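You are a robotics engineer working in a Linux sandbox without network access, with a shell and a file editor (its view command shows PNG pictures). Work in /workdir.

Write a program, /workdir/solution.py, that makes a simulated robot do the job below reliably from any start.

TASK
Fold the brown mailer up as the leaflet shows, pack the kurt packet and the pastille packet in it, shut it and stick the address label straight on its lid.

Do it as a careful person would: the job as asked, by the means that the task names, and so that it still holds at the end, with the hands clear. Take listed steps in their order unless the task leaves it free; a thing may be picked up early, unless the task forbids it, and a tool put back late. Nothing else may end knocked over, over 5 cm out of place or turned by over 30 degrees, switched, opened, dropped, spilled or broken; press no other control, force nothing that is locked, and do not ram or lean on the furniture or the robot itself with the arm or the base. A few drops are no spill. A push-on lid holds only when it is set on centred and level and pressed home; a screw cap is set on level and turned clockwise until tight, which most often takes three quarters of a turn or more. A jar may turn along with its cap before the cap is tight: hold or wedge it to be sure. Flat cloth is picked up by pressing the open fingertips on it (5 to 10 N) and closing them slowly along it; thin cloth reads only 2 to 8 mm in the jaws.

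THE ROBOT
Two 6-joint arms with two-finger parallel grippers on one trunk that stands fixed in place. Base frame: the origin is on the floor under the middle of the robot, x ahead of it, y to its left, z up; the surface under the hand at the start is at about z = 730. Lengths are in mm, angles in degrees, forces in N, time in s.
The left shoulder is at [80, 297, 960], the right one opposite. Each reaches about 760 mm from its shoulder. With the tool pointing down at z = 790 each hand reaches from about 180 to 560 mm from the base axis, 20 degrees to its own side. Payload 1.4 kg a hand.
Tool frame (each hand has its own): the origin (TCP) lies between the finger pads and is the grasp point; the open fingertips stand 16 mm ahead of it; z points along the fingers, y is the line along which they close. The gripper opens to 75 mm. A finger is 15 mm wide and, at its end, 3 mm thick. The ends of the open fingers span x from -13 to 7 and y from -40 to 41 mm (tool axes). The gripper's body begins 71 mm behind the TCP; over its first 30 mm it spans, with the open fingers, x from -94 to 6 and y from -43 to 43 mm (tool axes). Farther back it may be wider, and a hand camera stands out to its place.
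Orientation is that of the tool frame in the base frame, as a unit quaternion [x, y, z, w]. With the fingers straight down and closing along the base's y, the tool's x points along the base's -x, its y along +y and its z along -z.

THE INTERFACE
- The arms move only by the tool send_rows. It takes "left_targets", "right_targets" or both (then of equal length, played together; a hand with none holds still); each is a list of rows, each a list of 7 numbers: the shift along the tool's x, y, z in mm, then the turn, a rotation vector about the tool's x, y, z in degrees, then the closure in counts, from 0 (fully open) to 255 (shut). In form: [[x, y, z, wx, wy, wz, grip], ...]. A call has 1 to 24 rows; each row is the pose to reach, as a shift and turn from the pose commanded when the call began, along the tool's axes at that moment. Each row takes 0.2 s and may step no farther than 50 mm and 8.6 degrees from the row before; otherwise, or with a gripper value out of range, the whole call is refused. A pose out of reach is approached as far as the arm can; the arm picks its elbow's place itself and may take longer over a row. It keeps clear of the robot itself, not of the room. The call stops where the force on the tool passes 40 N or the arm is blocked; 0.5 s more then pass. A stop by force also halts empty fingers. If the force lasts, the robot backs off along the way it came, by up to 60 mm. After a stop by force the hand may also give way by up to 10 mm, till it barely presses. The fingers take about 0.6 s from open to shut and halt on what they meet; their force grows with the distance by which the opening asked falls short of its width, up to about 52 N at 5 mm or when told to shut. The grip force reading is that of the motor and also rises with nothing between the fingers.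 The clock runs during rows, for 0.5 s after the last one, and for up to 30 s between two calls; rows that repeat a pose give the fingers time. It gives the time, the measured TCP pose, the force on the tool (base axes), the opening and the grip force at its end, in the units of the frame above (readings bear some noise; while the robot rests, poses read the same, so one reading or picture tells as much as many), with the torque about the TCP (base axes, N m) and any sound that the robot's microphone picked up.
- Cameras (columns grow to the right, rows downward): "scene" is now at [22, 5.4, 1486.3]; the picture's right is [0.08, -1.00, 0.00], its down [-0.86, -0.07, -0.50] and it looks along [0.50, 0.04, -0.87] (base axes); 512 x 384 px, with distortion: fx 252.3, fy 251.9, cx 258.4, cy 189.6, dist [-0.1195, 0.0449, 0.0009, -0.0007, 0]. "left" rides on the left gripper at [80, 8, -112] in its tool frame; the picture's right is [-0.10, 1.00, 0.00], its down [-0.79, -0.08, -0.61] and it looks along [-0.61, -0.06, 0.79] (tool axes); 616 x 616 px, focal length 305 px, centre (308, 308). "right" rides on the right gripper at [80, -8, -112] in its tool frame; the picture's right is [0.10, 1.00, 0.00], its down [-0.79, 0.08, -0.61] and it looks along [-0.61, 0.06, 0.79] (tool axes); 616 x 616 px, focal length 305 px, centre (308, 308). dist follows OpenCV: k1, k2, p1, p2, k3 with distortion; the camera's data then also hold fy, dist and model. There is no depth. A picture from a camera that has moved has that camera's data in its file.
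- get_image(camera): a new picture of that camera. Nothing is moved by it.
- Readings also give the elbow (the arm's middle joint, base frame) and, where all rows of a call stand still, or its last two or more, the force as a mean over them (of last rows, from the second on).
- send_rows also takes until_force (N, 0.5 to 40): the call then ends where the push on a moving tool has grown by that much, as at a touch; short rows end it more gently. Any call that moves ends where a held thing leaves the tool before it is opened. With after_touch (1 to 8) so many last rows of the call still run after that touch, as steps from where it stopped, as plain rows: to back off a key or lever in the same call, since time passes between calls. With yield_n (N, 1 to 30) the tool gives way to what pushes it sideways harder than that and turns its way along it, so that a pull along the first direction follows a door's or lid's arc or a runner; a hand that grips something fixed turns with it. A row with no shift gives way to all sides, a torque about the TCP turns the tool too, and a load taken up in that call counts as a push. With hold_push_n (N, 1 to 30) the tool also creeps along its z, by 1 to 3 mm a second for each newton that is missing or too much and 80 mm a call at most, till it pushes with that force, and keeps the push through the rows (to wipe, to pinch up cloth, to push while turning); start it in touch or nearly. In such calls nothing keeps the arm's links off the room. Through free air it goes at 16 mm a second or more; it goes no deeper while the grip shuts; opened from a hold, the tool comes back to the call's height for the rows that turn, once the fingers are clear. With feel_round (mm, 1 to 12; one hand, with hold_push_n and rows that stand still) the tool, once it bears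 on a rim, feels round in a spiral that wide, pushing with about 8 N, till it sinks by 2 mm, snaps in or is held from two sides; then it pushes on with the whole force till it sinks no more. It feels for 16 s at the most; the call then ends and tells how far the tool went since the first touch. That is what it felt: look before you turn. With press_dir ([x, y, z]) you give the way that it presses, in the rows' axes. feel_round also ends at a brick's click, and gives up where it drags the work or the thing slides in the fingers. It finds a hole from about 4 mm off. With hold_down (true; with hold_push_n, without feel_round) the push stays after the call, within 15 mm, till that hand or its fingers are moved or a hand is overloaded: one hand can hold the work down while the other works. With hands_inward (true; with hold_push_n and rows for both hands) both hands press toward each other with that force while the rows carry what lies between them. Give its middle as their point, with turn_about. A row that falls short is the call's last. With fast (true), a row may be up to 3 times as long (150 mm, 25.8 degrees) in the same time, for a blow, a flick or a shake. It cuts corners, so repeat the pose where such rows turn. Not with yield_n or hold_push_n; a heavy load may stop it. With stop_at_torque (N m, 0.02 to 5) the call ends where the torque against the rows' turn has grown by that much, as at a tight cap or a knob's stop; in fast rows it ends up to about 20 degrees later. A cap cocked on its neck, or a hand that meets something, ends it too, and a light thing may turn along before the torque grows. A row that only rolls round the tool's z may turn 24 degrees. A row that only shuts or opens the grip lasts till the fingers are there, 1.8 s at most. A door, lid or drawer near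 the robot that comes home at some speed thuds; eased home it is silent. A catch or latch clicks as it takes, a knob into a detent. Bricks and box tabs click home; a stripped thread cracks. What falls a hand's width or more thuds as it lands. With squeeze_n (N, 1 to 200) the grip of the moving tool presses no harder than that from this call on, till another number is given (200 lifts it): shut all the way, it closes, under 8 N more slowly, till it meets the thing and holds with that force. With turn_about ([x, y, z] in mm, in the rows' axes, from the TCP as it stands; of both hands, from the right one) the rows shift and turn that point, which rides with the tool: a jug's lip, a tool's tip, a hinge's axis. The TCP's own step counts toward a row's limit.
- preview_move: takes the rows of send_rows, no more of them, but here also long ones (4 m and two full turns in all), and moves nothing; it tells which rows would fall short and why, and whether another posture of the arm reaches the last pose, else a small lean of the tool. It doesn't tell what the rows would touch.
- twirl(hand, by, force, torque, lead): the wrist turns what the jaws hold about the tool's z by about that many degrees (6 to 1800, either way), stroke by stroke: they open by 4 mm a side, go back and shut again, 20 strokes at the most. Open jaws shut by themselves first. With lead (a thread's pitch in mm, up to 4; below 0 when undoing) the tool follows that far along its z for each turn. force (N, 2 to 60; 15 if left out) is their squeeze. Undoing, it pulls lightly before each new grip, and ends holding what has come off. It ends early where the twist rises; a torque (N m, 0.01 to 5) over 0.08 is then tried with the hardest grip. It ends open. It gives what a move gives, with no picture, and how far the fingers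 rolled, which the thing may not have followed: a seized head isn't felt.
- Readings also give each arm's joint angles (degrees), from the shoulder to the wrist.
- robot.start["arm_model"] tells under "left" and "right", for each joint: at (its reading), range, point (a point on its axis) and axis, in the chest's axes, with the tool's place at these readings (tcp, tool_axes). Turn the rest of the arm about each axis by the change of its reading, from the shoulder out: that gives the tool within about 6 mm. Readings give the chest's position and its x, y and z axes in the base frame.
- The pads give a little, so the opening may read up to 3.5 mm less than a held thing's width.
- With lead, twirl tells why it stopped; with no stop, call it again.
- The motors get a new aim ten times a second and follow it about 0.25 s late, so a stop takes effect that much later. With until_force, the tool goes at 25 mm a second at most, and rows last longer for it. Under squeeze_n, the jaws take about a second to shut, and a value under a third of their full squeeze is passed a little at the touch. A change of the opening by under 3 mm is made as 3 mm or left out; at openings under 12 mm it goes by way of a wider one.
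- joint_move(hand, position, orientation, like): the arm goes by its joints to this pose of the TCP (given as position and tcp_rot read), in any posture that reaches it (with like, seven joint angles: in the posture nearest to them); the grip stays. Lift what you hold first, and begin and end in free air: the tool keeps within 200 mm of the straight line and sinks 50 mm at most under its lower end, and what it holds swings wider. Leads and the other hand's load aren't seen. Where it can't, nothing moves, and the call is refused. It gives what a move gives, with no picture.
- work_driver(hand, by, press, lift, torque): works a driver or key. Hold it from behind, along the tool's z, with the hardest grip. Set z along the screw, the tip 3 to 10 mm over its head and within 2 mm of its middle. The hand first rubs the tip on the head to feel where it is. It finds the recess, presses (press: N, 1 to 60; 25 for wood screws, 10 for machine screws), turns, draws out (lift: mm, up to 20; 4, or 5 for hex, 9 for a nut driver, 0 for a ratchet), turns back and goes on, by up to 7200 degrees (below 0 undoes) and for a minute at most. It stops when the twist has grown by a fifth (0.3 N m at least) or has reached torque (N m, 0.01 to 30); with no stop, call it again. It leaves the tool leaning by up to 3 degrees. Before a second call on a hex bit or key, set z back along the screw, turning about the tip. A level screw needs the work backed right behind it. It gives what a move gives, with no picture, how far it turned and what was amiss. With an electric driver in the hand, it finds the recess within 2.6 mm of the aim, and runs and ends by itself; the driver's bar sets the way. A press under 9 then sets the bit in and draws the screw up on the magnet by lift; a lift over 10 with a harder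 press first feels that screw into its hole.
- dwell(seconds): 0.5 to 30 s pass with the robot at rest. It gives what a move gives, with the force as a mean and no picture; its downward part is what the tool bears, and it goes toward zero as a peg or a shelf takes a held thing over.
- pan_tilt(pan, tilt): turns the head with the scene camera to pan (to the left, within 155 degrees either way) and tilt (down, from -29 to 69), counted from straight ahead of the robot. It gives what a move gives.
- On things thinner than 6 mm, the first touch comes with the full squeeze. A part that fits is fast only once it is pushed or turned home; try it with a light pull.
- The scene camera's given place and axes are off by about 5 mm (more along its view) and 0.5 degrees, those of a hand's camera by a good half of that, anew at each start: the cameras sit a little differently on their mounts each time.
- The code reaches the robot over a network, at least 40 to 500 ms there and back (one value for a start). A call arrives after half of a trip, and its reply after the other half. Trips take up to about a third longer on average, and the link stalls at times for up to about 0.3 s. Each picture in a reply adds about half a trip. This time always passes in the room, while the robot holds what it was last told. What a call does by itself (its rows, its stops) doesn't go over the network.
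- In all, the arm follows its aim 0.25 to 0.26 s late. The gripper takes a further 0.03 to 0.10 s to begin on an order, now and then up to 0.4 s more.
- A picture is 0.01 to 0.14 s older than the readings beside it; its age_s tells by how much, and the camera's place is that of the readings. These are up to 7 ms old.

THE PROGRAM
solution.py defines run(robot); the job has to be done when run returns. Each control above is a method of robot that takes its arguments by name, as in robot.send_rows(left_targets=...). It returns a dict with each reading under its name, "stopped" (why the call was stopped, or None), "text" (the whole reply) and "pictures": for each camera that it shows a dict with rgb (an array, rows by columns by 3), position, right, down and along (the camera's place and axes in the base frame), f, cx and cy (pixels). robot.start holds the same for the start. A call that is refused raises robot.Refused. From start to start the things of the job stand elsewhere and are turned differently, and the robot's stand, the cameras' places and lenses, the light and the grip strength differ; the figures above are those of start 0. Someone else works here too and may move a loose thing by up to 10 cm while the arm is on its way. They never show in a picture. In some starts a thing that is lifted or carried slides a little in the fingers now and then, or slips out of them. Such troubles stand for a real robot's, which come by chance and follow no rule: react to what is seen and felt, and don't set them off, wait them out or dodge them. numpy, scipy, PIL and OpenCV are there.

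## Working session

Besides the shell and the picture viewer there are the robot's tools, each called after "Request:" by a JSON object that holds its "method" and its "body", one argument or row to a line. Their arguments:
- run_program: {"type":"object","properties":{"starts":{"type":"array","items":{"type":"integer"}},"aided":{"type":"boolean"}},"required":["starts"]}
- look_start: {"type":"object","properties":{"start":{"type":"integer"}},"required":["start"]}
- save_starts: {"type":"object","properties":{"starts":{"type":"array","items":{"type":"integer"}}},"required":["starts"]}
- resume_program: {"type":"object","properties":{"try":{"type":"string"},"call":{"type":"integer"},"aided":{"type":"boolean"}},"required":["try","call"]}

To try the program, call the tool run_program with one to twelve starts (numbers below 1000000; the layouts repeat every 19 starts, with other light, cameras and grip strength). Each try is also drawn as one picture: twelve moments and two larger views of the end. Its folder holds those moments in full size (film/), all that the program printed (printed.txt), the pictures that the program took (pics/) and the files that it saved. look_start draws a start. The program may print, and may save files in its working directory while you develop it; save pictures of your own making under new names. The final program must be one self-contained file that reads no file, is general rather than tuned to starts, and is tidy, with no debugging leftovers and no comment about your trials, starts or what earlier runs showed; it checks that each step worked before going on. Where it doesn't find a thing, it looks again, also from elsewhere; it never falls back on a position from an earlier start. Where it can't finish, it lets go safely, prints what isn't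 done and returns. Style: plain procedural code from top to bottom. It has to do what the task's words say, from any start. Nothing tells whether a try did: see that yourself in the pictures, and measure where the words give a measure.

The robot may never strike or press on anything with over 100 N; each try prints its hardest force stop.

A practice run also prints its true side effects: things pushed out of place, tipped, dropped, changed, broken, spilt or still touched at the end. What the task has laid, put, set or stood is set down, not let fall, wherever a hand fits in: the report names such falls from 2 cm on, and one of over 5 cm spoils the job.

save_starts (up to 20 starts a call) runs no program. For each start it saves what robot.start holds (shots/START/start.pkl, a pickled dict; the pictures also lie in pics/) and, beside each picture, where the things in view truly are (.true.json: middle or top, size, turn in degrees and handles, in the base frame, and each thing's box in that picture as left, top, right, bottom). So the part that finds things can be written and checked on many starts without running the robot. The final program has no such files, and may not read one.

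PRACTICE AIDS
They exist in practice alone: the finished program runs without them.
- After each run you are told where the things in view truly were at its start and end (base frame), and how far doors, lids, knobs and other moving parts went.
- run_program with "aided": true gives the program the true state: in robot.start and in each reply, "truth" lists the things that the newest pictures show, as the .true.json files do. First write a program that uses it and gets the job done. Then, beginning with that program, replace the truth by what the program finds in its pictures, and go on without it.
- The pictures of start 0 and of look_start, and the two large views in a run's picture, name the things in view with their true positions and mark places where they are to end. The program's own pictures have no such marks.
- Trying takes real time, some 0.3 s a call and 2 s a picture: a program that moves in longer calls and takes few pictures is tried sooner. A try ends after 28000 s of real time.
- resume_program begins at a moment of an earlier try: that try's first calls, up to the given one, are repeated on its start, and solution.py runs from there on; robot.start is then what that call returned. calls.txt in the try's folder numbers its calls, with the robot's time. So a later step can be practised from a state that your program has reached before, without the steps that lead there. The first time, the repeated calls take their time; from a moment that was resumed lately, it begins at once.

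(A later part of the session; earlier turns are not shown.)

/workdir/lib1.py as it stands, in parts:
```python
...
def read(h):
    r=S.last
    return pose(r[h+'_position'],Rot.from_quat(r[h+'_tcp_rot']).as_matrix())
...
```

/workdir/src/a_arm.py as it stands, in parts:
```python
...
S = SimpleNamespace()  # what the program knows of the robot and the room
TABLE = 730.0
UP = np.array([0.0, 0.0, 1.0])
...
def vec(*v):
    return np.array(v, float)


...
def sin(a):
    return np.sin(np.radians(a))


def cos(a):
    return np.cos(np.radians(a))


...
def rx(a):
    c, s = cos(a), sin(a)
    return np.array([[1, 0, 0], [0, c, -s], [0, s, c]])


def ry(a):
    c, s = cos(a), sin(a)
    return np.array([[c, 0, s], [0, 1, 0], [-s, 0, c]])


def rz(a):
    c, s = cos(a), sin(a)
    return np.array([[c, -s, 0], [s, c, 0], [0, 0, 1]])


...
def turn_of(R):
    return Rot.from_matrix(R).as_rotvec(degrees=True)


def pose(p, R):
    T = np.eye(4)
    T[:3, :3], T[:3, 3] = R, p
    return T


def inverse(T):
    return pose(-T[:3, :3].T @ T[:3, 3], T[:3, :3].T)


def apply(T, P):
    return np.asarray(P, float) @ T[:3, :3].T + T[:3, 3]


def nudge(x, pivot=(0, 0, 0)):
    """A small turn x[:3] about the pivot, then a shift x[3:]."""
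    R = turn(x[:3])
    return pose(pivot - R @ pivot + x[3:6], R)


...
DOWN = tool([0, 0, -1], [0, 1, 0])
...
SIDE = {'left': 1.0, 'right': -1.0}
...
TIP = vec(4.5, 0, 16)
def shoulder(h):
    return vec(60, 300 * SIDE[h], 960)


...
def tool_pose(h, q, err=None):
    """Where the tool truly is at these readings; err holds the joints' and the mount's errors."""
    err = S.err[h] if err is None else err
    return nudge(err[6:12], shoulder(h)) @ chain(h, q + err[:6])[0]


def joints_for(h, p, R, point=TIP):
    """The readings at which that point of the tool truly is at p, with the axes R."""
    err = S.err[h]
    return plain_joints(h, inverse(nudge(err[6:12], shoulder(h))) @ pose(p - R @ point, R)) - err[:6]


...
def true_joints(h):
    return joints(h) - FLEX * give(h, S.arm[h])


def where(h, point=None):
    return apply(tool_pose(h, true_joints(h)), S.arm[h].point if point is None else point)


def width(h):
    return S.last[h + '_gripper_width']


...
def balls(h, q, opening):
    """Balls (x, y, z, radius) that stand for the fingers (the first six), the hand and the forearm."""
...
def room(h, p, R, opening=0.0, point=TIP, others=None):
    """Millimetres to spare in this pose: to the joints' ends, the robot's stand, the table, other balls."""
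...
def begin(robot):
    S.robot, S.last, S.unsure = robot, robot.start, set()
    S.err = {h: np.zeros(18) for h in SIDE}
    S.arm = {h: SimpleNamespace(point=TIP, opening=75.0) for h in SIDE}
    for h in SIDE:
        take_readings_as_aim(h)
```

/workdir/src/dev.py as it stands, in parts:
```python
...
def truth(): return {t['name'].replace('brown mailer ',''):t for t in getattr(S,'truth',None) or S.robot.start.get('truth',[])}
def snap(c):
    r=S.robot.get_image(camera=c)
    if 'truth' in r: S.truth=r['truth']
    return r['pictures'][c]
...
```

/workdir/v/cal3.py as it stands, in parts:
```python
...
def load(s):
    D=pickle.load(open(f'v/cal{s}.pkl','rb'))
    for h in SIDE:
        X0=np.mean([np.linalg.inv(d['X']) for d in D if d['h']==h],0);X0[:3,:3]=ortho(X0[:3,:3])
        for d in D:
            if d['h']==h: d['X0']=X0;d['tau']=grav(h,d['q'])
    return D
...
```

```bash
cd /workdir; ls runs/020_start54/film runs/020_start54/pics | head -40; tail -12 runs/020_start54/calls.txt; cat mont.py
```

```text
runs/020_start54/film:
00_73s.png
01_73s.png
02_79s.png
03_91s.png
04_96s.png
05_103s.png
06_109s.png
07_115s.png
08_122s.png
09_137s.png
10_137s.png
11_137s.png

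runs/020_start54/pics:
051_scene.json
051_scene.png
098_scene.json
098_scene.png
63 118.9 s send_rows
64 122.1 s send_rows
65 123.3 s send_rows
66 125.1 s send_rows
67 126.5 s send_rows
68 127.9 s send_rows
69 129.3 s send_rows
70 130.7 s send_rows
71 132.1 s send_rows
72 135.5 s send_rows
73 136.7 s send_rows
74 137.0 s get_image
import sys,glob
from PIL import Image, ImageDraw
# usage: mont.py out cols scale files...
out=sys.argv[1];cols=int(sys.argv[2]);sc=float(sys.argv[3]);fs=sys.argv[4:]
ims=[]
for f in fs:
    im=Image.open(f).convert('RGB')
    if im.size==(616,616): im=im.rotate(180)
    w=int(616*sc); h=int(im.size[1]*w/im.size[0])
    im=im.resize((w,h),Image.LANCZOS)
    ImageDraw.Draw(im).text((4,4),f.split('/')[-1],fill=(255,0,0))
    ims.append(im)
w=max(i.size[0] for i in ims);h=max(i.size[1] for i in ims)
W=Image.new('RGB',(w*cols,h*((len(ims)+cols-1)//cols)))
for i,im in enumerate(ims): W.paste(im,((i%cols)*w,(i//cols)*h))
W.save(out)
```

View /workdir/runs/020_start54/film.png

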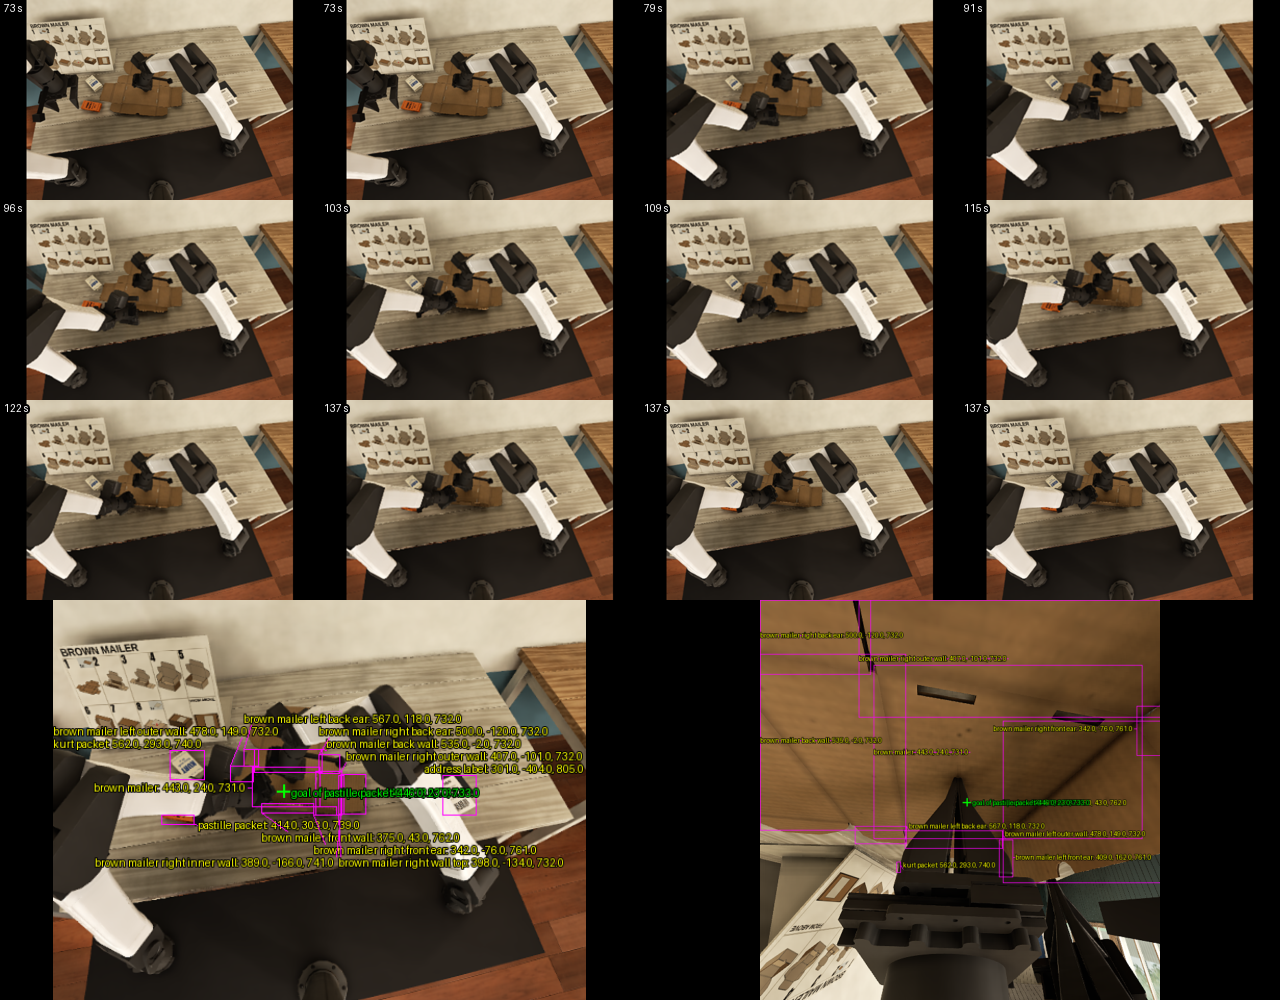

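```bash
cd /workdir; cat > src/b_model.py <<'EOF'

# ---------------------------------------------------------------- the mailer's shape
# Its own axes: x to its right, y from the front wall to the lid, origin under the base's middle.

def arc(x, y, radius, start, end, n):
    return [(x + radius * cos(a), y + radius * sin(a)) for a in np.linspace(start, end, n)]


def blank_panels():
    """For each panel: its parent, a point of its crease, the way it points and its outline when flat."""
    panels = {
        'base': (None, (0, 0), (0, 0), [(-98, -64), (98, -64), (98, 64), (-98, 64)]),
        'front': ('base', (0, -64), (0, -1),
                  [(-95, -64), (-95, -126.3)] + arc(0, -126.3, 11, 180, 0, 5) + [(95, -126.3), (95, -64)]),
        'back': ('base', (0, 64), (0, 1), [(-95, 64), (95, 64), (95, 127), (-95, 127)]),
        'lid': ('back', (0, 127), (0, 1), [(-87, 127), (87, 127), (87, 251.6), (-87, 251.6)]),
        'tuck': ('lid', (0, 251.6), (0, 1),
                 [(-83.3, 251.6), (83.3, 251.6)] + arc(61.3, 286, 22, 0, 90, 4) + arc(-61.3, 286, 22, 90, 180, 4))}
    ear = [(95, 66.5), (152, 67.5), (155.3, 70.5), (155.3, 109), (132, 122.5), (95, 125)]
    wing = [(87, 129), (97, 131), (105, 134.5), (113, 140), (122, 149), (131, 163), (141.3, 181), (141.3, 225.5), (87, 245)]
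    inner = [(168.2, -61), (229.3, -58.5), (229.3, -44), (231.5, -43), (231.5, -24.5), (229.3, -23.5)]
    inner += [(x, -y) for x, y in reversed(inner)]
    for side, s in ACROSS.items():
        for name, parent, crease, outline in (
                ('front ear', 'front', 95, [(x, -y) for x, y in ear]), ('back ear', 'back', 95, ear),
                ('wing', 'lid', 87, wing),
                ('outer', 'base', 98.2, [(98.2, -65.3), (161.2, -65.3), (161.2, 65.3), (98.2, 65.3)]),
                ('top', side + ' outer', 161.2, [(161.2, -61.5), (168.2, -61.5), (168.2, 61.5), (161.2, 61.5)]),
                ('inner', side + ' top', 168.2, inner)):
            panels[side + ' ' + name] = (parent, (s * crease, 0), (s, 0), [(s * x, y) for x, y in outline])
    return {name: SimpleNamespace(parent=parent, crease=vec(*crease, CARD / 2), out=vec(*out, 0), outline=np.array(outline, float))
            for name, (parent, crease, out, outline) in panels.items()}


ACROSS = {'left': -1.0, 'right': 1.0}
CARD = 3.0
PANELS = blank_panels()
PLACE = ('x', 'y', 'yaw')


def frames(box):
    """For each panel, the pose that takes its flat points to where they are in the room."""
    poses = {'base': pose([box['x'], box['y'], TABLE], rz(box['yaw']))}
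    for name, panel in PANELS.items():
        if panel.parent:
            R = ry(-panel.out[0] * box[name]) if panel.out[0] else rx(panel.out[1] * box[name])
            poses[name] = poses[panel.parent] @ pose(panel.crease - R @ panel.crease, R)
    return poses


def on_panel(name, p, **angles):
    return apply(frames({**S.box, **angles})[name], p)


def at(x, y, z):
    return on_panel('base', (x, y, z))


def along(x, y, z):
    return rz(S.box['yaw']) @ vec(x, y, z)


def outline_points():
    """Points along each panel's outline: the panel's number, the point, the outline's direction."""
    rows = []
    for k, panel in enumerate(PANELS.values()):
        for a, b in zip(panel.outline, np.roll(panel.outline, -1, 0)):
            length = np.linalg.norm(b - a)
            if length > 6:
                rows += [(k, *(a + (b - a) * t / length), *((b - a) / length))
                         for t in np.linspace(3, length - 3, max(1, int(length / 5)))]
    rows = np.array(rows)
    return rows[:, 0].astype(int), np.insert(rows[:, 1:3], 2, 0, axis=1), np.insert(rows[:, 3:5], 2, 0, axis=1)


EDGE_PANEL, EDGE_POINT, EDGE_WAY = outline_points()
SLABS = [np.array([np.insert(p.outline, 2, z, axis=1) for z in (0, CARD)]) for p in PANELS.values()]


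def placed(box, panel, P):
    """Flat points, each with its panel's number, taken to the room."""
    T = np.array(list(frames(box).values()))[panel]
    return np.einsum('nij,nj->ni', T[:, :3, :3], P) + T[:, :3, 3]

EOF
cat > src/c_see.py <<'EOF'

# ---------------------------------------------------------------- pictures

def given_pose(picture):
    U, _, V = np.linalg.svd(np.column_stack([picture[k] for k in ('right', 'down', 'along')]))
    return pose(picture['position'], U @ V)


def camera_pose(view, err=None):
    err = S.err[view.name] if err is None else err
    if view.name == 'scene':
        return view.given @ nudge(err)
    return tool_pose(view.name, view.q[view.name], err) @ S.mount[view.name] @ nudge(err[12:])


def pixels(view, camera, P):
    """Where points of the room show in the picture."""
    D = (P - camera[:3, 3]) @ camera[:3, :3]
    depth = np.maximum(D[..., 2], 5)
    x, y = D[..., 0] / depth, D[..., 1] / depth
    if view.dist is not None:
        k1, k2, p1, p2, _ = view.dist
        r2 = np.minimum(x * x + y * y, 2)
        grow = 1 + k1 * r2 + k2 * r2 * r2
        x, y = x * grow + 2 * p1 * x * y + p2 * (r2 + 2 * x * x), y * grow + p1 * (r2 + 2 * y * y) + 2 * p2 * x * y
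    return np.stack([x, y], -1) * view.focal + view.centre


def sample(image, uv):
    return map_coordinates(image, [uv[..., 1], uv[..., 0]], order=1, mode='constant', cval=np.nan)


def make_view(name, picture, q, openings):
    rgb = picture['rgb']
    soft = cv2.GaussianBlur(rgb.astype(np.float32), (0, 0), 0.5 if name == 'scene' else 0.8) + 4
    view = SimpleNamespace(name=name, rgb=rgb, q=q, given=given_pose(picture), dist=picture.get('dist'),
                           focal=vec(picture['f'], picture.get('fy', picture['f'])),
                           centre=vec(picture['cx'], picture['cy']) - 0.5,
                           red=np.log(soft[..., 0] / soft[..., 2]), light=np.log(soft.mean(2)))
    hidden, camera = np.zeros(rgb.shape[:2], np.uint8), camera_pose(view)
    for h in SIDE:
        B = balls(h, q[h], openings[h])[:10 if h == name else None]
        if name == 'scene':
            B = np.vstack([B, np.linspace(B[-4], B[-5], 9), np.linspace(B[-4], np.r_[shoulder(h), 50], 9)])
        depth = (B[:, :3] - camera[:3, 3]) @ camera[:3, 2]
        for uv, r, d in zip(pixels(view, camera, B[:, :3]), B[:, 3], depth):
            if d > r:
                cv2.circle(hidden, tuple(np.rint(uv).astype(int).tolist()), int(view.focal[0] * r / d) + 1, 1, -1)
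    view.hidden = hidden > 0
    return view


def take_view(name):
    picture = get_picture(name)
    return make_view(name, picture, {h: true_joints(h) for h in SIDE}, {h: width(h) for h in SIDE})


def silhouette(view, camera, box, shrink=1):
    mask = np.zeros([n // shrink for n in view.red.shape], np.uint8)
    for T, slab in zip(frames(box).values(), SLABS):
        uv = (pixels(view, camera, apply(T, slab)) + 0.5) / shrink - 0.5
        for face in np.rint(uv.clip(-4000, 4000) * 16).astype(np.int32):
            cv2.fillPoly(mask, [face], 1, shift=4)
    return mask


def sort_pixels(view, camera, box):
    """Marks each pixel as card (1), not card (-1) or unknown (0), by the colours round the mailer's likely place."""
    grow = 25 if view.name == 'scene' else 91
    near = cv2.dilate(silhouette(view, camera, box), np.ones((grow, grow), np.uint8)).astype(bool) & ~view.hidden
    view.kind = np.zeros(view.red.shape, np.float32)
    if near.sum() < 300:
        return
    near &= view.light > np.percentile(view.light[near], 90) - 1.8
    low, high = np.percentile(view.red[near], [15, 85])
    for _ in range(6):
        card = view.red > (low + high) / 2
        low, high = (np.median(view.red[near & part]) for part in (~card, card))
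    if high - low > 0.2:
        dark = view.light < np.median(view.light[near & card]) - np.where(card, 1.6, 0.4)
        view.kind[:] = np.where(card, 1, -1) * ~(view.hidden | dark | (view.red > high + 0.55))


def find_edges(view, camera, box, reach):
    """Pairs points of the mailer's outline with edges between card and not card, within reach pixels."""
    panel, P = np.tile(EDGE_PANEL, 2), np.vstack([EDGE_POINT, EDGE_POINT + CARD * UP])
    world = placed(box, panel, P)
    uv = pixels(view, camera, world)
    tangent = pixels(view, camera, placed(box, panel, P + np.tile(EDGE_WAY, (2, 1)))) - uv
    normal = tangent[:, ::-1] * [1, -1] / (np.linalg.norm(tangent, axis=1)[:, None] + 1e-9)
    mask = silhouette(view, camera, box).astype(np.float32)
    inside = np.nan_to_num(sample(mask, uv - 2.5 * normal) - sample(mask, uv + 2.5 * normal))
    normal *= np.sign(inside)[:, None]
    outermost = ((uv - np.roll(uv, len(EDGE_PANEL), 0)) * normal).sum(1) >= 0
    keep = (abs(inside) > 0.9) & outermost & (sample(mask, uv + 5 * normal) < 0.1) & ((world - camera[:3, 3]) @ camera[:3, 2] > 30)
    panel, P, uv, normal = panel[keep], P[keep], uv[keep], normal[keep]
    steps = np.arange(-reach - 3, reach + 3.1, 0.5)
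    line = uv[:, None] + steps[None, :, None] * normal[:, None]
    red, kind = sample(view.red, line), np.nan_to_num(sample(view.kind, line))
    fall = np.nan_to_num(red[:, 4:-8] - red[:, 8:-4])
    usable = (kind[:, :-12] > 0.5) & (kind[:, 12:] < -0.5)
    best, i = (fall * usable * (1 - 0.3 * abs(steps[6:-6]) / reach)).argmax(1), np.arange(len(uv))
    found = usable[i, best] & (fall[i, best] > 0.1) & (best > 0) & (best < fall.shape[1] - 1)
    best = best.clip(1, fall.shape[1] - 2)
    a, b, c = (fall[i, best + k] for k in (-1, 0, 1))
    offset = steps[best + 6] + (0.25 * (a - c) / np.minimum(a - 2 * b + c, -1e-6)).clip(-0.5, 0.5)
    return SimpleNamespace(view=view, panel=panel[found], P=P[found], normal=normal[found],
                           uv=(uv + normal * offset[:, None])[found], expected=panel[(kind != 0).all(1) | found])


def misses(edges, camera, box):
    return ((pixels(edges.view, camera, placed(box, edges.panel, edges.P)) - edges.uv) * edges.normal).sum(1)


def fit_mailer(views, box, spread):
    """The mailer's state that suits the pictures best; spread tells how far each free value may be off."""
    cameras, names, start = [camera_pose(v) for v in views], list(spread), dict(box)
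    for view, camera in zip(views, cameras):
        sort_pixels(view, camera, box)
    shrinks = [1 if v.name == 'scene' else 3 for v in views]
    kinds = [cv2.resize(v.kind[:v.kind.shape[0] // k * k, :v.kind.shape[1] // k * k], None, fx=1 / k, fy=1 / k,
                        interpolation=cv2.INTER_AREA) for v, k in zip(views, shrinks)]

    def overlap(trial):
        cover = sum(kind[silhouette(v, c, trial, k) > 0].sum() for v, c, k, kind in zip(views, cameras, shrinks, kinds))
        return cover - 6 * sum(((trial[n] - start[n]) / spread[n]) ** 2 for n in names)

    for scale in (2.0, 1.0, 0.4):
        for n in names:
            if spread[n] * scale > 1.5:
                box = max(({**box, n: box[n] + d} for d in np.linspace(-1, 1, 9) * spread[n] * scale), key=overlap)
    for reach in (7, 4, 3):
        found = [find_edges(v, c, box, reach) for v, c in zip(views, cameras)]

        def residuals(x):
            trial = {**box, **dict(zip(names, x))}
            return np.concatenate([misses(e, c, trial) for e, c in zip(found, cameras)]
                                  + [[0.5 * (trial[n] - start[n]) / spread[n] for n in names]])

        fit = least_squares(residuals, [box[n] for n in names], loss='cauchy', f_scale=reach / 3, max_nfev=15)
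        box = {**box, **dict(zip(names, fit.x))}
    doubt = np.sqrt(np.diag(np.linalg.inv(fit.jac.T @ fit.jac + 1e-9 * np.eye(len(names)))))
    share = sum(len(e.panel) for e in found) / max(30, sum(len(e.expected) for e in found))
    return box, dict(zip(names, doubt)), share

EOF
cat >> src/dev.py <<'EOF'
def get_picture(name): return snap(name)
LONG={'front wall':'front','back wall':'back','lid':'lid','tuck flap':'tuck'}
for _s in('left','right'):
    for _a,_b in(('front ear','front ear'),('back ear','back ear'),('outer wall','outer'),('wall top','top'),('inner wall','inner'),('lid wing','wing')): LONG[_s+' '+_a]=_s+' '+_b
def flat_box(x,y,yaw): return {**{n:0. for n in PANELS},'x':x,'y':y,'yaw':yaw}
def true_box():
    t=truth();b=dict(getattr(S,'box',None) or flat_box(0,0,0));m=t.get('brown mailer')
    if m: b.update(x=m['centre'][0],y=m['centre'][1],yaw=m['yaw'])
    b.update({LONG[k]:v['now'] for k,v in t.items() if k in LONG});return b
def draw_fit(view,box,camera=None,size=400):
    camera=camera_pose(view) if camera is None else camera;im=view.rgb.copy();k=3 if view.name=='scene' else 1
    if hasattr(view,'kind'): im[view.kind==0]=im[view.kind==0]//2+[0,0,70]
    e=find_edges(view,camera,box,3) if hasattr(view,'kind') else None
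    im=cv2.resize(im,None,fx=k,fy=k,interpolation=cv2.INTER_CUBIC)
    for T,slab in zip(frames(box).values(),SLABS): cv2.polylines(im,[np.rint(((pixels(view,camera,apply(T,slab.mean(0)))+.5)*k-.5).clip(-4000,4000)).astype(np.int32)],True,(255,255,0),1)
    if e:
        for p in e.uv: cv2.circle(im,tuple(np.rint((p+.5)*k-.5).astype(int).tolist()),2,(0,255,0),-1)
    if k==3:
        u,v=((pixels(view,camera,vec(box['x']+30,box['y'],760)))*3).astype(int);u=np.clip(u,308,1228);v=np.clip(v,308,844);im=im[v-308:v+308,u-308:u+308]
    else: im=im[::-1,::-1]
    return cv2.resize(im,(size,size),interpolation=cv2.INTER_AREA)
def sheet(ims,path,cols=4):
    ims=list(ims)+[ims[0]*0]*(-len(ims)%cols);cv2.imwrite(path,np.vstack([np.hstack(ims[i:i+cols]) for i in range(0,len(ims),cols)])[...,::-1])
EOF
cat > v/load.py <<'EOF'
import os,glob,sys;os.chdir('/workdir')
for _f in sorted(glob.glob('src/[a-y]_*.py'))+['src/dev.py']: exec(compile(open(_f).read(),_f,'exec'))
say=print
EOF
cat > v/flex.py <<'EOF'
exec(open('/workdir/v/load.py').read())
cal=pickle.load(open('ck/cal54.pkl','rb'));S.err={h:cal[h] for h in SIDE};S.mount={h:cal[h+'X'] for h in SIDE}
ims=[];box={**flat_box(441,25,-105.4),'front':9.6,'right inner':17,'right top':.8}
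for tag,h,q,g,F,Tq,pic,m in pickle.load(open('runs/017_start54/flex.pkl','rb')):
    v=make_view(h,pic,{'right':q,'left':vec(0,0,90,80,90,0)},{'left':75,'right':0});C=camera_pose(v);T0=tool_pose(h,q);tipp=apply(T0,TIP)
    sort_pixels(v,C,box);C0=C
    for reach in(14,8,4,3):
        e=find_edges(v,C,box,reach);r=least_squares(lambda x:np.r_[misses(e,nudge(x,tipp)@C,box),x[3:]*.02],np.zeros(6),loss='cauchy',f_scale=reach/6);C=nudge(r.x,tipp)@C
    D=C@inverse(C0);J=(apply(tool_pose(h,q-.1*g),TIP)-tipp)*10
    print(tag,len(e.uv),'raw tip',tipp,'true',apply(D,tipp),'diff',apply(D,tipp)-tipp,'rot',turn_of(D[:3,:3]),'per unit flex',J,'F',F)
    ims.append(draw_fit(v,box,C))
sheet(ims[:3],'v/a.png',3)
EOF
python3 v/flex.py
```

```text
above 81 raw tip [451.6  -5.3 741.2] true [454.7  -4.1 742.8] diff [3.1 1.2 1.6] rot [-0.4  0.2 -0.1] per unit flex [0. 0. 0.] F [1.6, -0.2, 4.1]
touch 89 raw tip [452.7  -4.5 734.6] true [455.3  -3.8 735.9] diff [2.6 0.8 1.3] rot [-0.3  0.2 -0. ] per unit flex [0. 0. 0.] F [0.6, 0.3, 3.3]
8 87 raw tip [449.5  -5.9 731.1] true [454.   -4.8 733.1] diff [4.5 1.  2. ] rot [-0.2 -0.  -0. ] per unit flex [21.2 17.9 30.4] F [3.0, 1.1, 6.6]
16 86 raw tip [447.8  -7.5 729.6] true [454.1  -4.6 733. ] diff [6.2 2.9 3.4] rot [ 0.2 -0.4 -0.1] per unit flex [42.3 35.7 60.6] F [-1.8, -1.8, 16.1]
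24 59 raw tip [444.8 -10.5 726.5] true [476.1 -21.7 742.7] diff [ 31.2 -11.3  16.2] rot [-3.5  1.3 10. ] per unit flex [63.8 53.8 90.2] F [2.9, 1.8, 24.4]
18 86 raw tip [448.   -7.8 729.6] true [454.1  -4.4 732.9] diff [6.1 3.4 3.4] rot [ 0.2 -0.3 -0. ] per unit flex [47.6 40.2 68.3] F [1.0, 1.2, 18.6]
```

View /workdir/v/a.png

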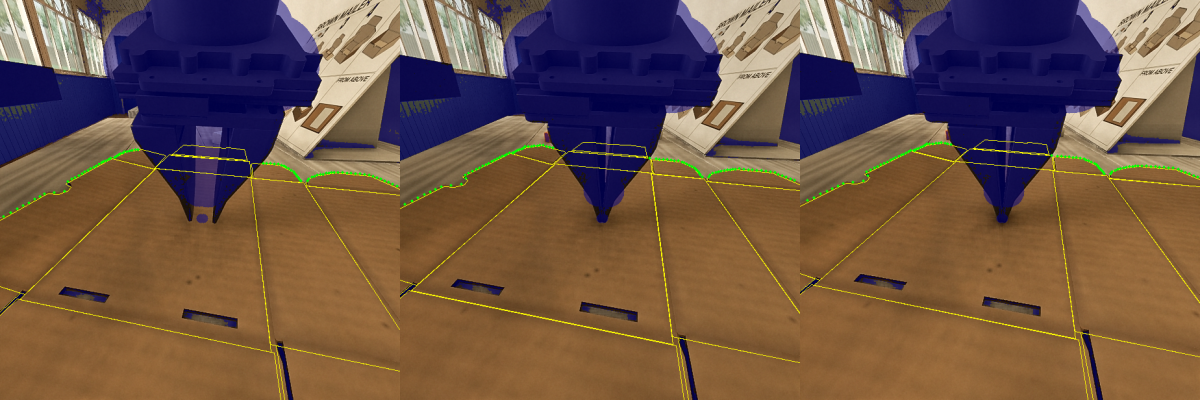

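```bash
cd /workdir; sed -i 's/^FLEX = 0.14 .*/FLEX = vec(0.08, 0.08, 0.08, 0.02, 0.02, 0.02)  # the gears give by this much more, unseen by the readings/' src/a_arm.py
cat > src/d_calib.py <<'EOF'

# ---------------------------------------------------------------- finding the blank, calibrating on it

ARM_SPREAD = np.repeat([3.0, 3.0, 2.0, 10.0, 0.3, 2.7], 3)
SCENE_SPREAD = np.repeat([0.5, 5.0], 3)
FINGER_ENDS = np.array([(5.8, 39.4, 16), (5.8, -39.4, 16)])


def flat_blank(x, y, yaw):
    return {**{name: 0.0 for name in PANELS}, 'x': x, 'y': y, 'yaw': yaw}


def from_above(view, image, z, xs, ys):
    """The image as a map of the level z, rows along x and columns along y; NaN where it can't be seen."""
    X, Y = np.meshgrid(xs, ys, indexing='ij')
    uv = pixels(view, camera_pose(view), np.stack([X, Y, 0 * X + z], -1))
    return sample(np.where(view.hidden, np.nan, image), uv)


def find_blank(view):
    """Slides and turns the blank's shape over the brown parts of the table; None if it fits nowhere."""
    cell, half = 5.0, 70
    xs, ys = np.arange(-100, 1050, cell), np.arange(-800, 800, cell)
    red = from_above(view, view.red, TABLE + CARD, xs, ys)
    bare = np.nanpercentile(red[(xs > 270) & (xs < 680)][:, abs(ys) < 450], 30)
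    brown = np.nan_to_num(np.where(np.isnan(red), np.nan, np.where(red > bare + 0.28, 1, -1))).astype(np.float32)
    best = (0.55, None)
    for yaw in np.arange(-180, 180, 4.0):
        shape = np.zeros((2 * half + 1,) * 2, np.uint8)
        for slab in SLABS:
            cv2.fillPoly(shape, [np.rint((slab[0] @ rz(yaw).T)[:, 1::-1] / cell + half).astype(np.int32)], 1)
        rim = cv2.dilate(shape, np.ones((9, 9), np.uint8)) - shape
        score = cv2.matchTemplate(brown, (shape / shape.sum() - rim / rim.sum()).astype(np.float32) / 2, cv2.TM_CCORR)
        i, j = np.unravel_index(score.argmax(), score.shape)
        if score[i, j] > best[0]:
            best = (score[i, j], flat_blank(xs[i + half], ys[j + half], yaw))
    return best[1] and fit_mailer([view], best[1], {'x': 6, 'y': 6, 'yaw': 3})[0]


def align_camera(view, box):
    """The edges of the flat blank in a picture whose camera may be several degrees off."""
    camera, pivot = camera_pose(view), tool_pose(view.name, view.q[view.name])[:3, 3]
    sort_pixels(view, camera, box)
    kind = np.pad(cv2.GaussianBlur(view.kind, (0, 0), 3), 1)
    panel, P, out = EDGE_PANEL[::3], EDGE_POINT[::3], np.cross(EDGE_WAY[::3], UP) * 5
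    turns = np.array(np.meshgrid(*[np.arange(-7.5, 8, 1.25)] * 3)).reshape(3, -1).T
    Rs = Rot.from_rotvec(turns, degrees=True).as_matrix()
    sides = []
    for s in (1, -1):
        uv = pixels(view, camera, (placed(box, panel, P + s * out) - pivot) @ Rs + pivot)
        u, v = np.moveaxis(np.rint(uv).clip(-1, len(view.kind)).astype(int) + 1, -1, 0)
        sides.append(kind[v, u])
    score = np.minimum(np.maximum(*sides), -np.minimum(*sides)).clip(0).sum(1)
    camera = nudge(np.r_[turns[score.argmax()], 0, 0, 0], pivot) @ camera
    for reach in (14, 8, 4):
        edges = find_edges(view, camera, box, reach)
        fit = least_squares(lambda x: np.r_[misses(edges, nudge(x, pivot) @ camera, box), x * 0.08], np.zeros(6),
                            loss='cauchy', f_scale=reach / 6, max_nfev=12)
        camera = nudge(fit.x, pivot) @ camera
    return edges


def finger_ends(views):
    """Where the ends of the open fingers show in a hand's pictures: the tops of two dark wedges."""
    found = []
    for u, v in np.rint(pixels(views[0], S.mount[views[0].name], FINGER_ENDS)).astype(int):
        patch = np.exp(np.max([view.light[v - 24:v + 24, u - 24:u + 24] for view in views], 0))
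        patch = cv2.resize(patch, None, fx=4, fy=4, interpolation=cv2.INTER_CUBIC)
        dark = patch < (np.percentile(patch[-40:], 10) + np.percentile(patch[:60], 30)) / 2
        _, labels, stats, _ = cv2.connectedComponentsWithStats(dark.astype(np.uint8))
        rows, columns = np.nonzero(labels == 1 + stats[1:, 4].argmax())
        found.append((u - 24.5 + (columns[rows <= rows.min() + 4].mean() + 0.5) / 4, v - 24.5 + rows.min() / 4))
    return np.array(found)


def calibrate(views, box):
    """Finds the errors of both arms and of the three cameras from pictures of the flat blank."""
    ends = {h: finger_ends([v for v in views if v.name == h]) for h in SIDE}
    lenses = {v.name: v for v in views}
    spread = np.r_[ARM_SPREAD, ARM_SPREAD, SCENE_SPREAD]
    x = np.r_[S.err['left'], S.err['right'], S.err['scene'], [box[n] for n in PLACE]]

    def errors(x):
        return {'left': x[:18], 'right': x[18:36], 'scene': x[36:42]}

    def residuals(x):
        err, base = errors(x), pose([x[42], x[43], TABLE], rz(x[44]))
        parts = [((pixels(e.view, camera_pose(e.view, err[e.view.name]), apply(base, e.P[::4])) - e.uv[::4]) * e.normal[::4]).sum(1)
                 for e in found]
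        for h in SIDE:
            miss = (pixels(lenses[h], S.mount[h] @ nudge(err[h][12:]), FINGER_ENDS) - ends[h]).ravel()
            parts.append(np.tile(miss, 5))
        return np.concatenate(parts + [np.tile(0.6 * x[:42] / spread, 6)])

    found = [find_edges(v, camera_pose(v), box, 3) if v.name == 'scene' else align_camera(v, box) for v in views]
    for reach in (5, 3):
        x = least_squares(residuals, x, loss='soft_l1' if reach == 5 else 'cauchy', max_nfev=10).x
        S.err, box = errors(x), flat_blank(*x[42:])
        found = [find_edges(v, camera_pose(v), box, reach) for v in views]
    shares = [(abs(misses(e, camera_pose(e.view), box)) < 2.5).sum() / max(40, len(e.expected)) for e in found]
    return box, shares

EOF
python3 - <<'EOF'
s=open('/workdir/src/a_arm.py').read()
s=s.replace('''    S.err = {h: np.zeros(18) for h in SIDE}
''','''    S.err = {'left': np.zeros(18), 'right': np.zeros(18), 'scene': np.zeros(6)}
    S.mount = {h: inverse(pose(S.last[h + '_position'], Rot.from_quat(S.last[h + '_tcp_rot']).as_matrix()))
               @ given_pose(S.last['pictures'][h]) for h in SIDE if 'pictures' in S.last and h in S.last['pictures']}
''')
open('/workdir/src/a_arm.py','w').write(s)
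s=open('/workdir/src/dev.py').read()
s=s.replace("def flat_box(x,y,yaw): return {**{n:0. for n in PANELS},'x':x,'y':y,'yaw':yaw}\n","").replace('flat_box','flat_blank')
open('/workdir/src/dev.py','w').write(s)
EOF
cat > v/caltest.py <<'EOF'
exec(open('/workdir/v/load.py').read())
rng=np.random.default_rng(0)
for s in(16,35,54):
    raw=pickle.load(open(f'runs/014_start{s}/calib.pkl','rb'));D=pickle.load(open(f'v/cal{s}.pkl','rb'));cal=pickle.load(open(f'ck/cal{s}.pkl','rb'))
    S.mount={h:cal[h+'X'] for h in SIDE};park=vec(0,0,90,80,90,0)
    for n in(4,6,9):
      for rep_ in range(2):
        S.err={'left':np.zeros(18),'right':np.zeros(18),'scene':np.zeros(6)}
        pq={h:joints_for(h,[300,330*SIDE[h],960],DOWN) for h in SIDE};op={h:75 for h in SIDE};t0=time.time()
        sv=make_view('scene',raw[0][2],pq,op);box=find_blank(sv);t1=time.time();b0=[box[k] for k in PLACE]
        idx=np.r_[rng.choice(20,n,False),20+rng.choice(20,n,False)]
        views=[sv]+[make_view(raw[1+i][0],raw[1+i][2],{**pq,raw[1+i][0]:D[i]['q']},op) for i in idx]
        box,sh=calibrate(views,box);E=[]
        for i,d in enumerate(D):
            h=d['h'];Ct=frames(box)['base']@inverse(d['Mt'])@d['Tt']@np.linalg.inv(d['X']);X=S.mount[h]@nudge(cal[h][12:])
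            E.append(apply(tool_pose(h,d['q']),TIP)-apply(Ct@inverse(X),TIP))
        print(s,n,np.array(b0),np.array([box[k] for k in PLACE]),'rms',np.sqrt((np.array(E)**2).mean(0)),'mean',np.mean(E[:20],0),np.mean(E[20:],0),'min share %.2f'%min(sh),'t %.1f %.1f'%(t1-t0,time.time()-t1))
EOF
python3 v/caltest.py
```

```text
16 4 [ 420.4   26.8 -109.4] [ 420.    28.8 -109.5] rms [3.1 4.4 2.5] mean [-2.7  4.3 -1.7] [ 1.3 -1.   0. ] min share 0.00 t 0.3 1.7
16 4 [ 420.4   26.8 -109.4] [ 420.3   27.4 -108.5] rms [4.2 3.4 3.6] mean [-4.1 -0.1  1.6] [-0.8  1.7  2.9] min share 0.00 t 0.3 1.4
16 6 [ 420.4   26.8 -109.4] [ 420.2   30.  -108.5] rms [2.5 3.  2. ] mean [-1.   2.8  1. ] [ 2.3 -0.6 -1. ] min share 0.00 t 0.3 2.3
16 6 [ 420.4   26.8 -109.4] [ 420.7   33.1 -108.5] rms [2.2 2.  2. ] mean [-2.2  1.2  2.3] [ 0.6  0.4 -0.5] min share 0.62 t 0.3 2.4
16 9 [ 420.4   26.8 -109.4] [ 420.1   30.9 -109.1] rms [2.4 1.9 1.4] mean [-2.2 -0.4  1. ] [ 1.  -0.9 -0.3] min share 0.52 t 0.3 3.5
16 9 [ 420.4   26.8 -109.4] [ 419.9   30.5 -108.3] rms [3.1 2.2 2.3] mean [-3.6  1.7 -1.5] [-1.   0.7  1.6] min share 0.00 t 0.3 3.6
35 4 [ 431.3   32.3 -109.5] [ 425.8   33.  -108.5] rms [4.  4.5 3.2] mean [-4.6 -3.9  3.8] [ 0.7 -0.3 -0.8] min share 0.11 t 0.3 1.6
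35 4 [ 431.3   32.3 -109.5] [ 429.    32.2 -108.6] rms [6.1 3.9 3.6] mean [-8.3  1.9  3.8] [ 0.5 -2.9  0.9] min share 0.16 t 0.3 1.7
35 6 [ 431.3   32.3 -109.5] [ 426.8   33.2 -108.7] rms [4.2 2.8 1.8] mean [-5.7  0.2  0.5] [-0.4  1.6  0.1] min share 0.66 t 0.3 2.5
35 6 [ 431.3   32.3 -109.5] [ 430.2   32.4 -108.9] rms [6.5 4.2 2.1] mean [-8.9  0.4  0.2] [-0.5 -0.3  1.3] min share 0.33 t 0.3 2.4
35 9 [ 431.3   32.3 -109.5] [ 423.3   35.7 -108.1] rms [1.3 1.7 1. ] mean [-0.4 -0.3 -0.7] [-0.1  0.7 -0.1] min share 0.00 t 0.3 3.6
35 9 [ 431.3   32.3 -109.5] [ 423.1   34.2 -108.6] rms [1.4 2.  1.2] mean [-1.  -1.2  0.3] [-0.3 -0.4  1.1] min share 0.00 t 0.3 3.9
54 4 [ 437.7   29.  -109.1] [ 436.5   28.9 -109.2] rms [13.1  4.1  4. ] mean [-17.9  -1.4   4.5] [-3.1 -0.2  0.4] min share 0.15 t 0.3 1.6
54 4 [ 437.7   29.  -109.1] [ 435.5   28.6 -109.3] rms [9.6 5.8 2.7] mean [-13.2   5.9   2.8] [-1.4 -0.7 -0.1] min share 0.24 t 0.3 1.7
54 6 [ 437.7   29.  -109.1] [ 437.    28.9 -109.6] rms [12.4  4.8  3.1] mean [-16.8   0.5   2. ] [-3.6 -0.8  2.2] min share 0.06 t 0.3 2.7
54 6 [ 437.7   29.  -109.1] [ 433.3   29.5 -109.3] rms [8.6 5.  2.8] mean [-11.8   3.6  -0.4] [-1.1 -0.1  1. ] min share 0.03 t 0.3 2.6
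54 9 [ 437.7   29.  -109.1] [ 431.5   30.9 -109. ] rms [6.8 3.2 2.8] mean [-9.3 -0.2  3.5] [-0.8  0.2  0.6] min share 0.05 t 0.3 3.9
54 9 [ 437.7   29.  -109.1] [ 429.1   33.  -108.9] rms [4.5 3.3 1.6] mean [-6.  -2.6  1. ] [-0.4 -0.5  1.1] min share 0.21 t 0.3 3.7
```

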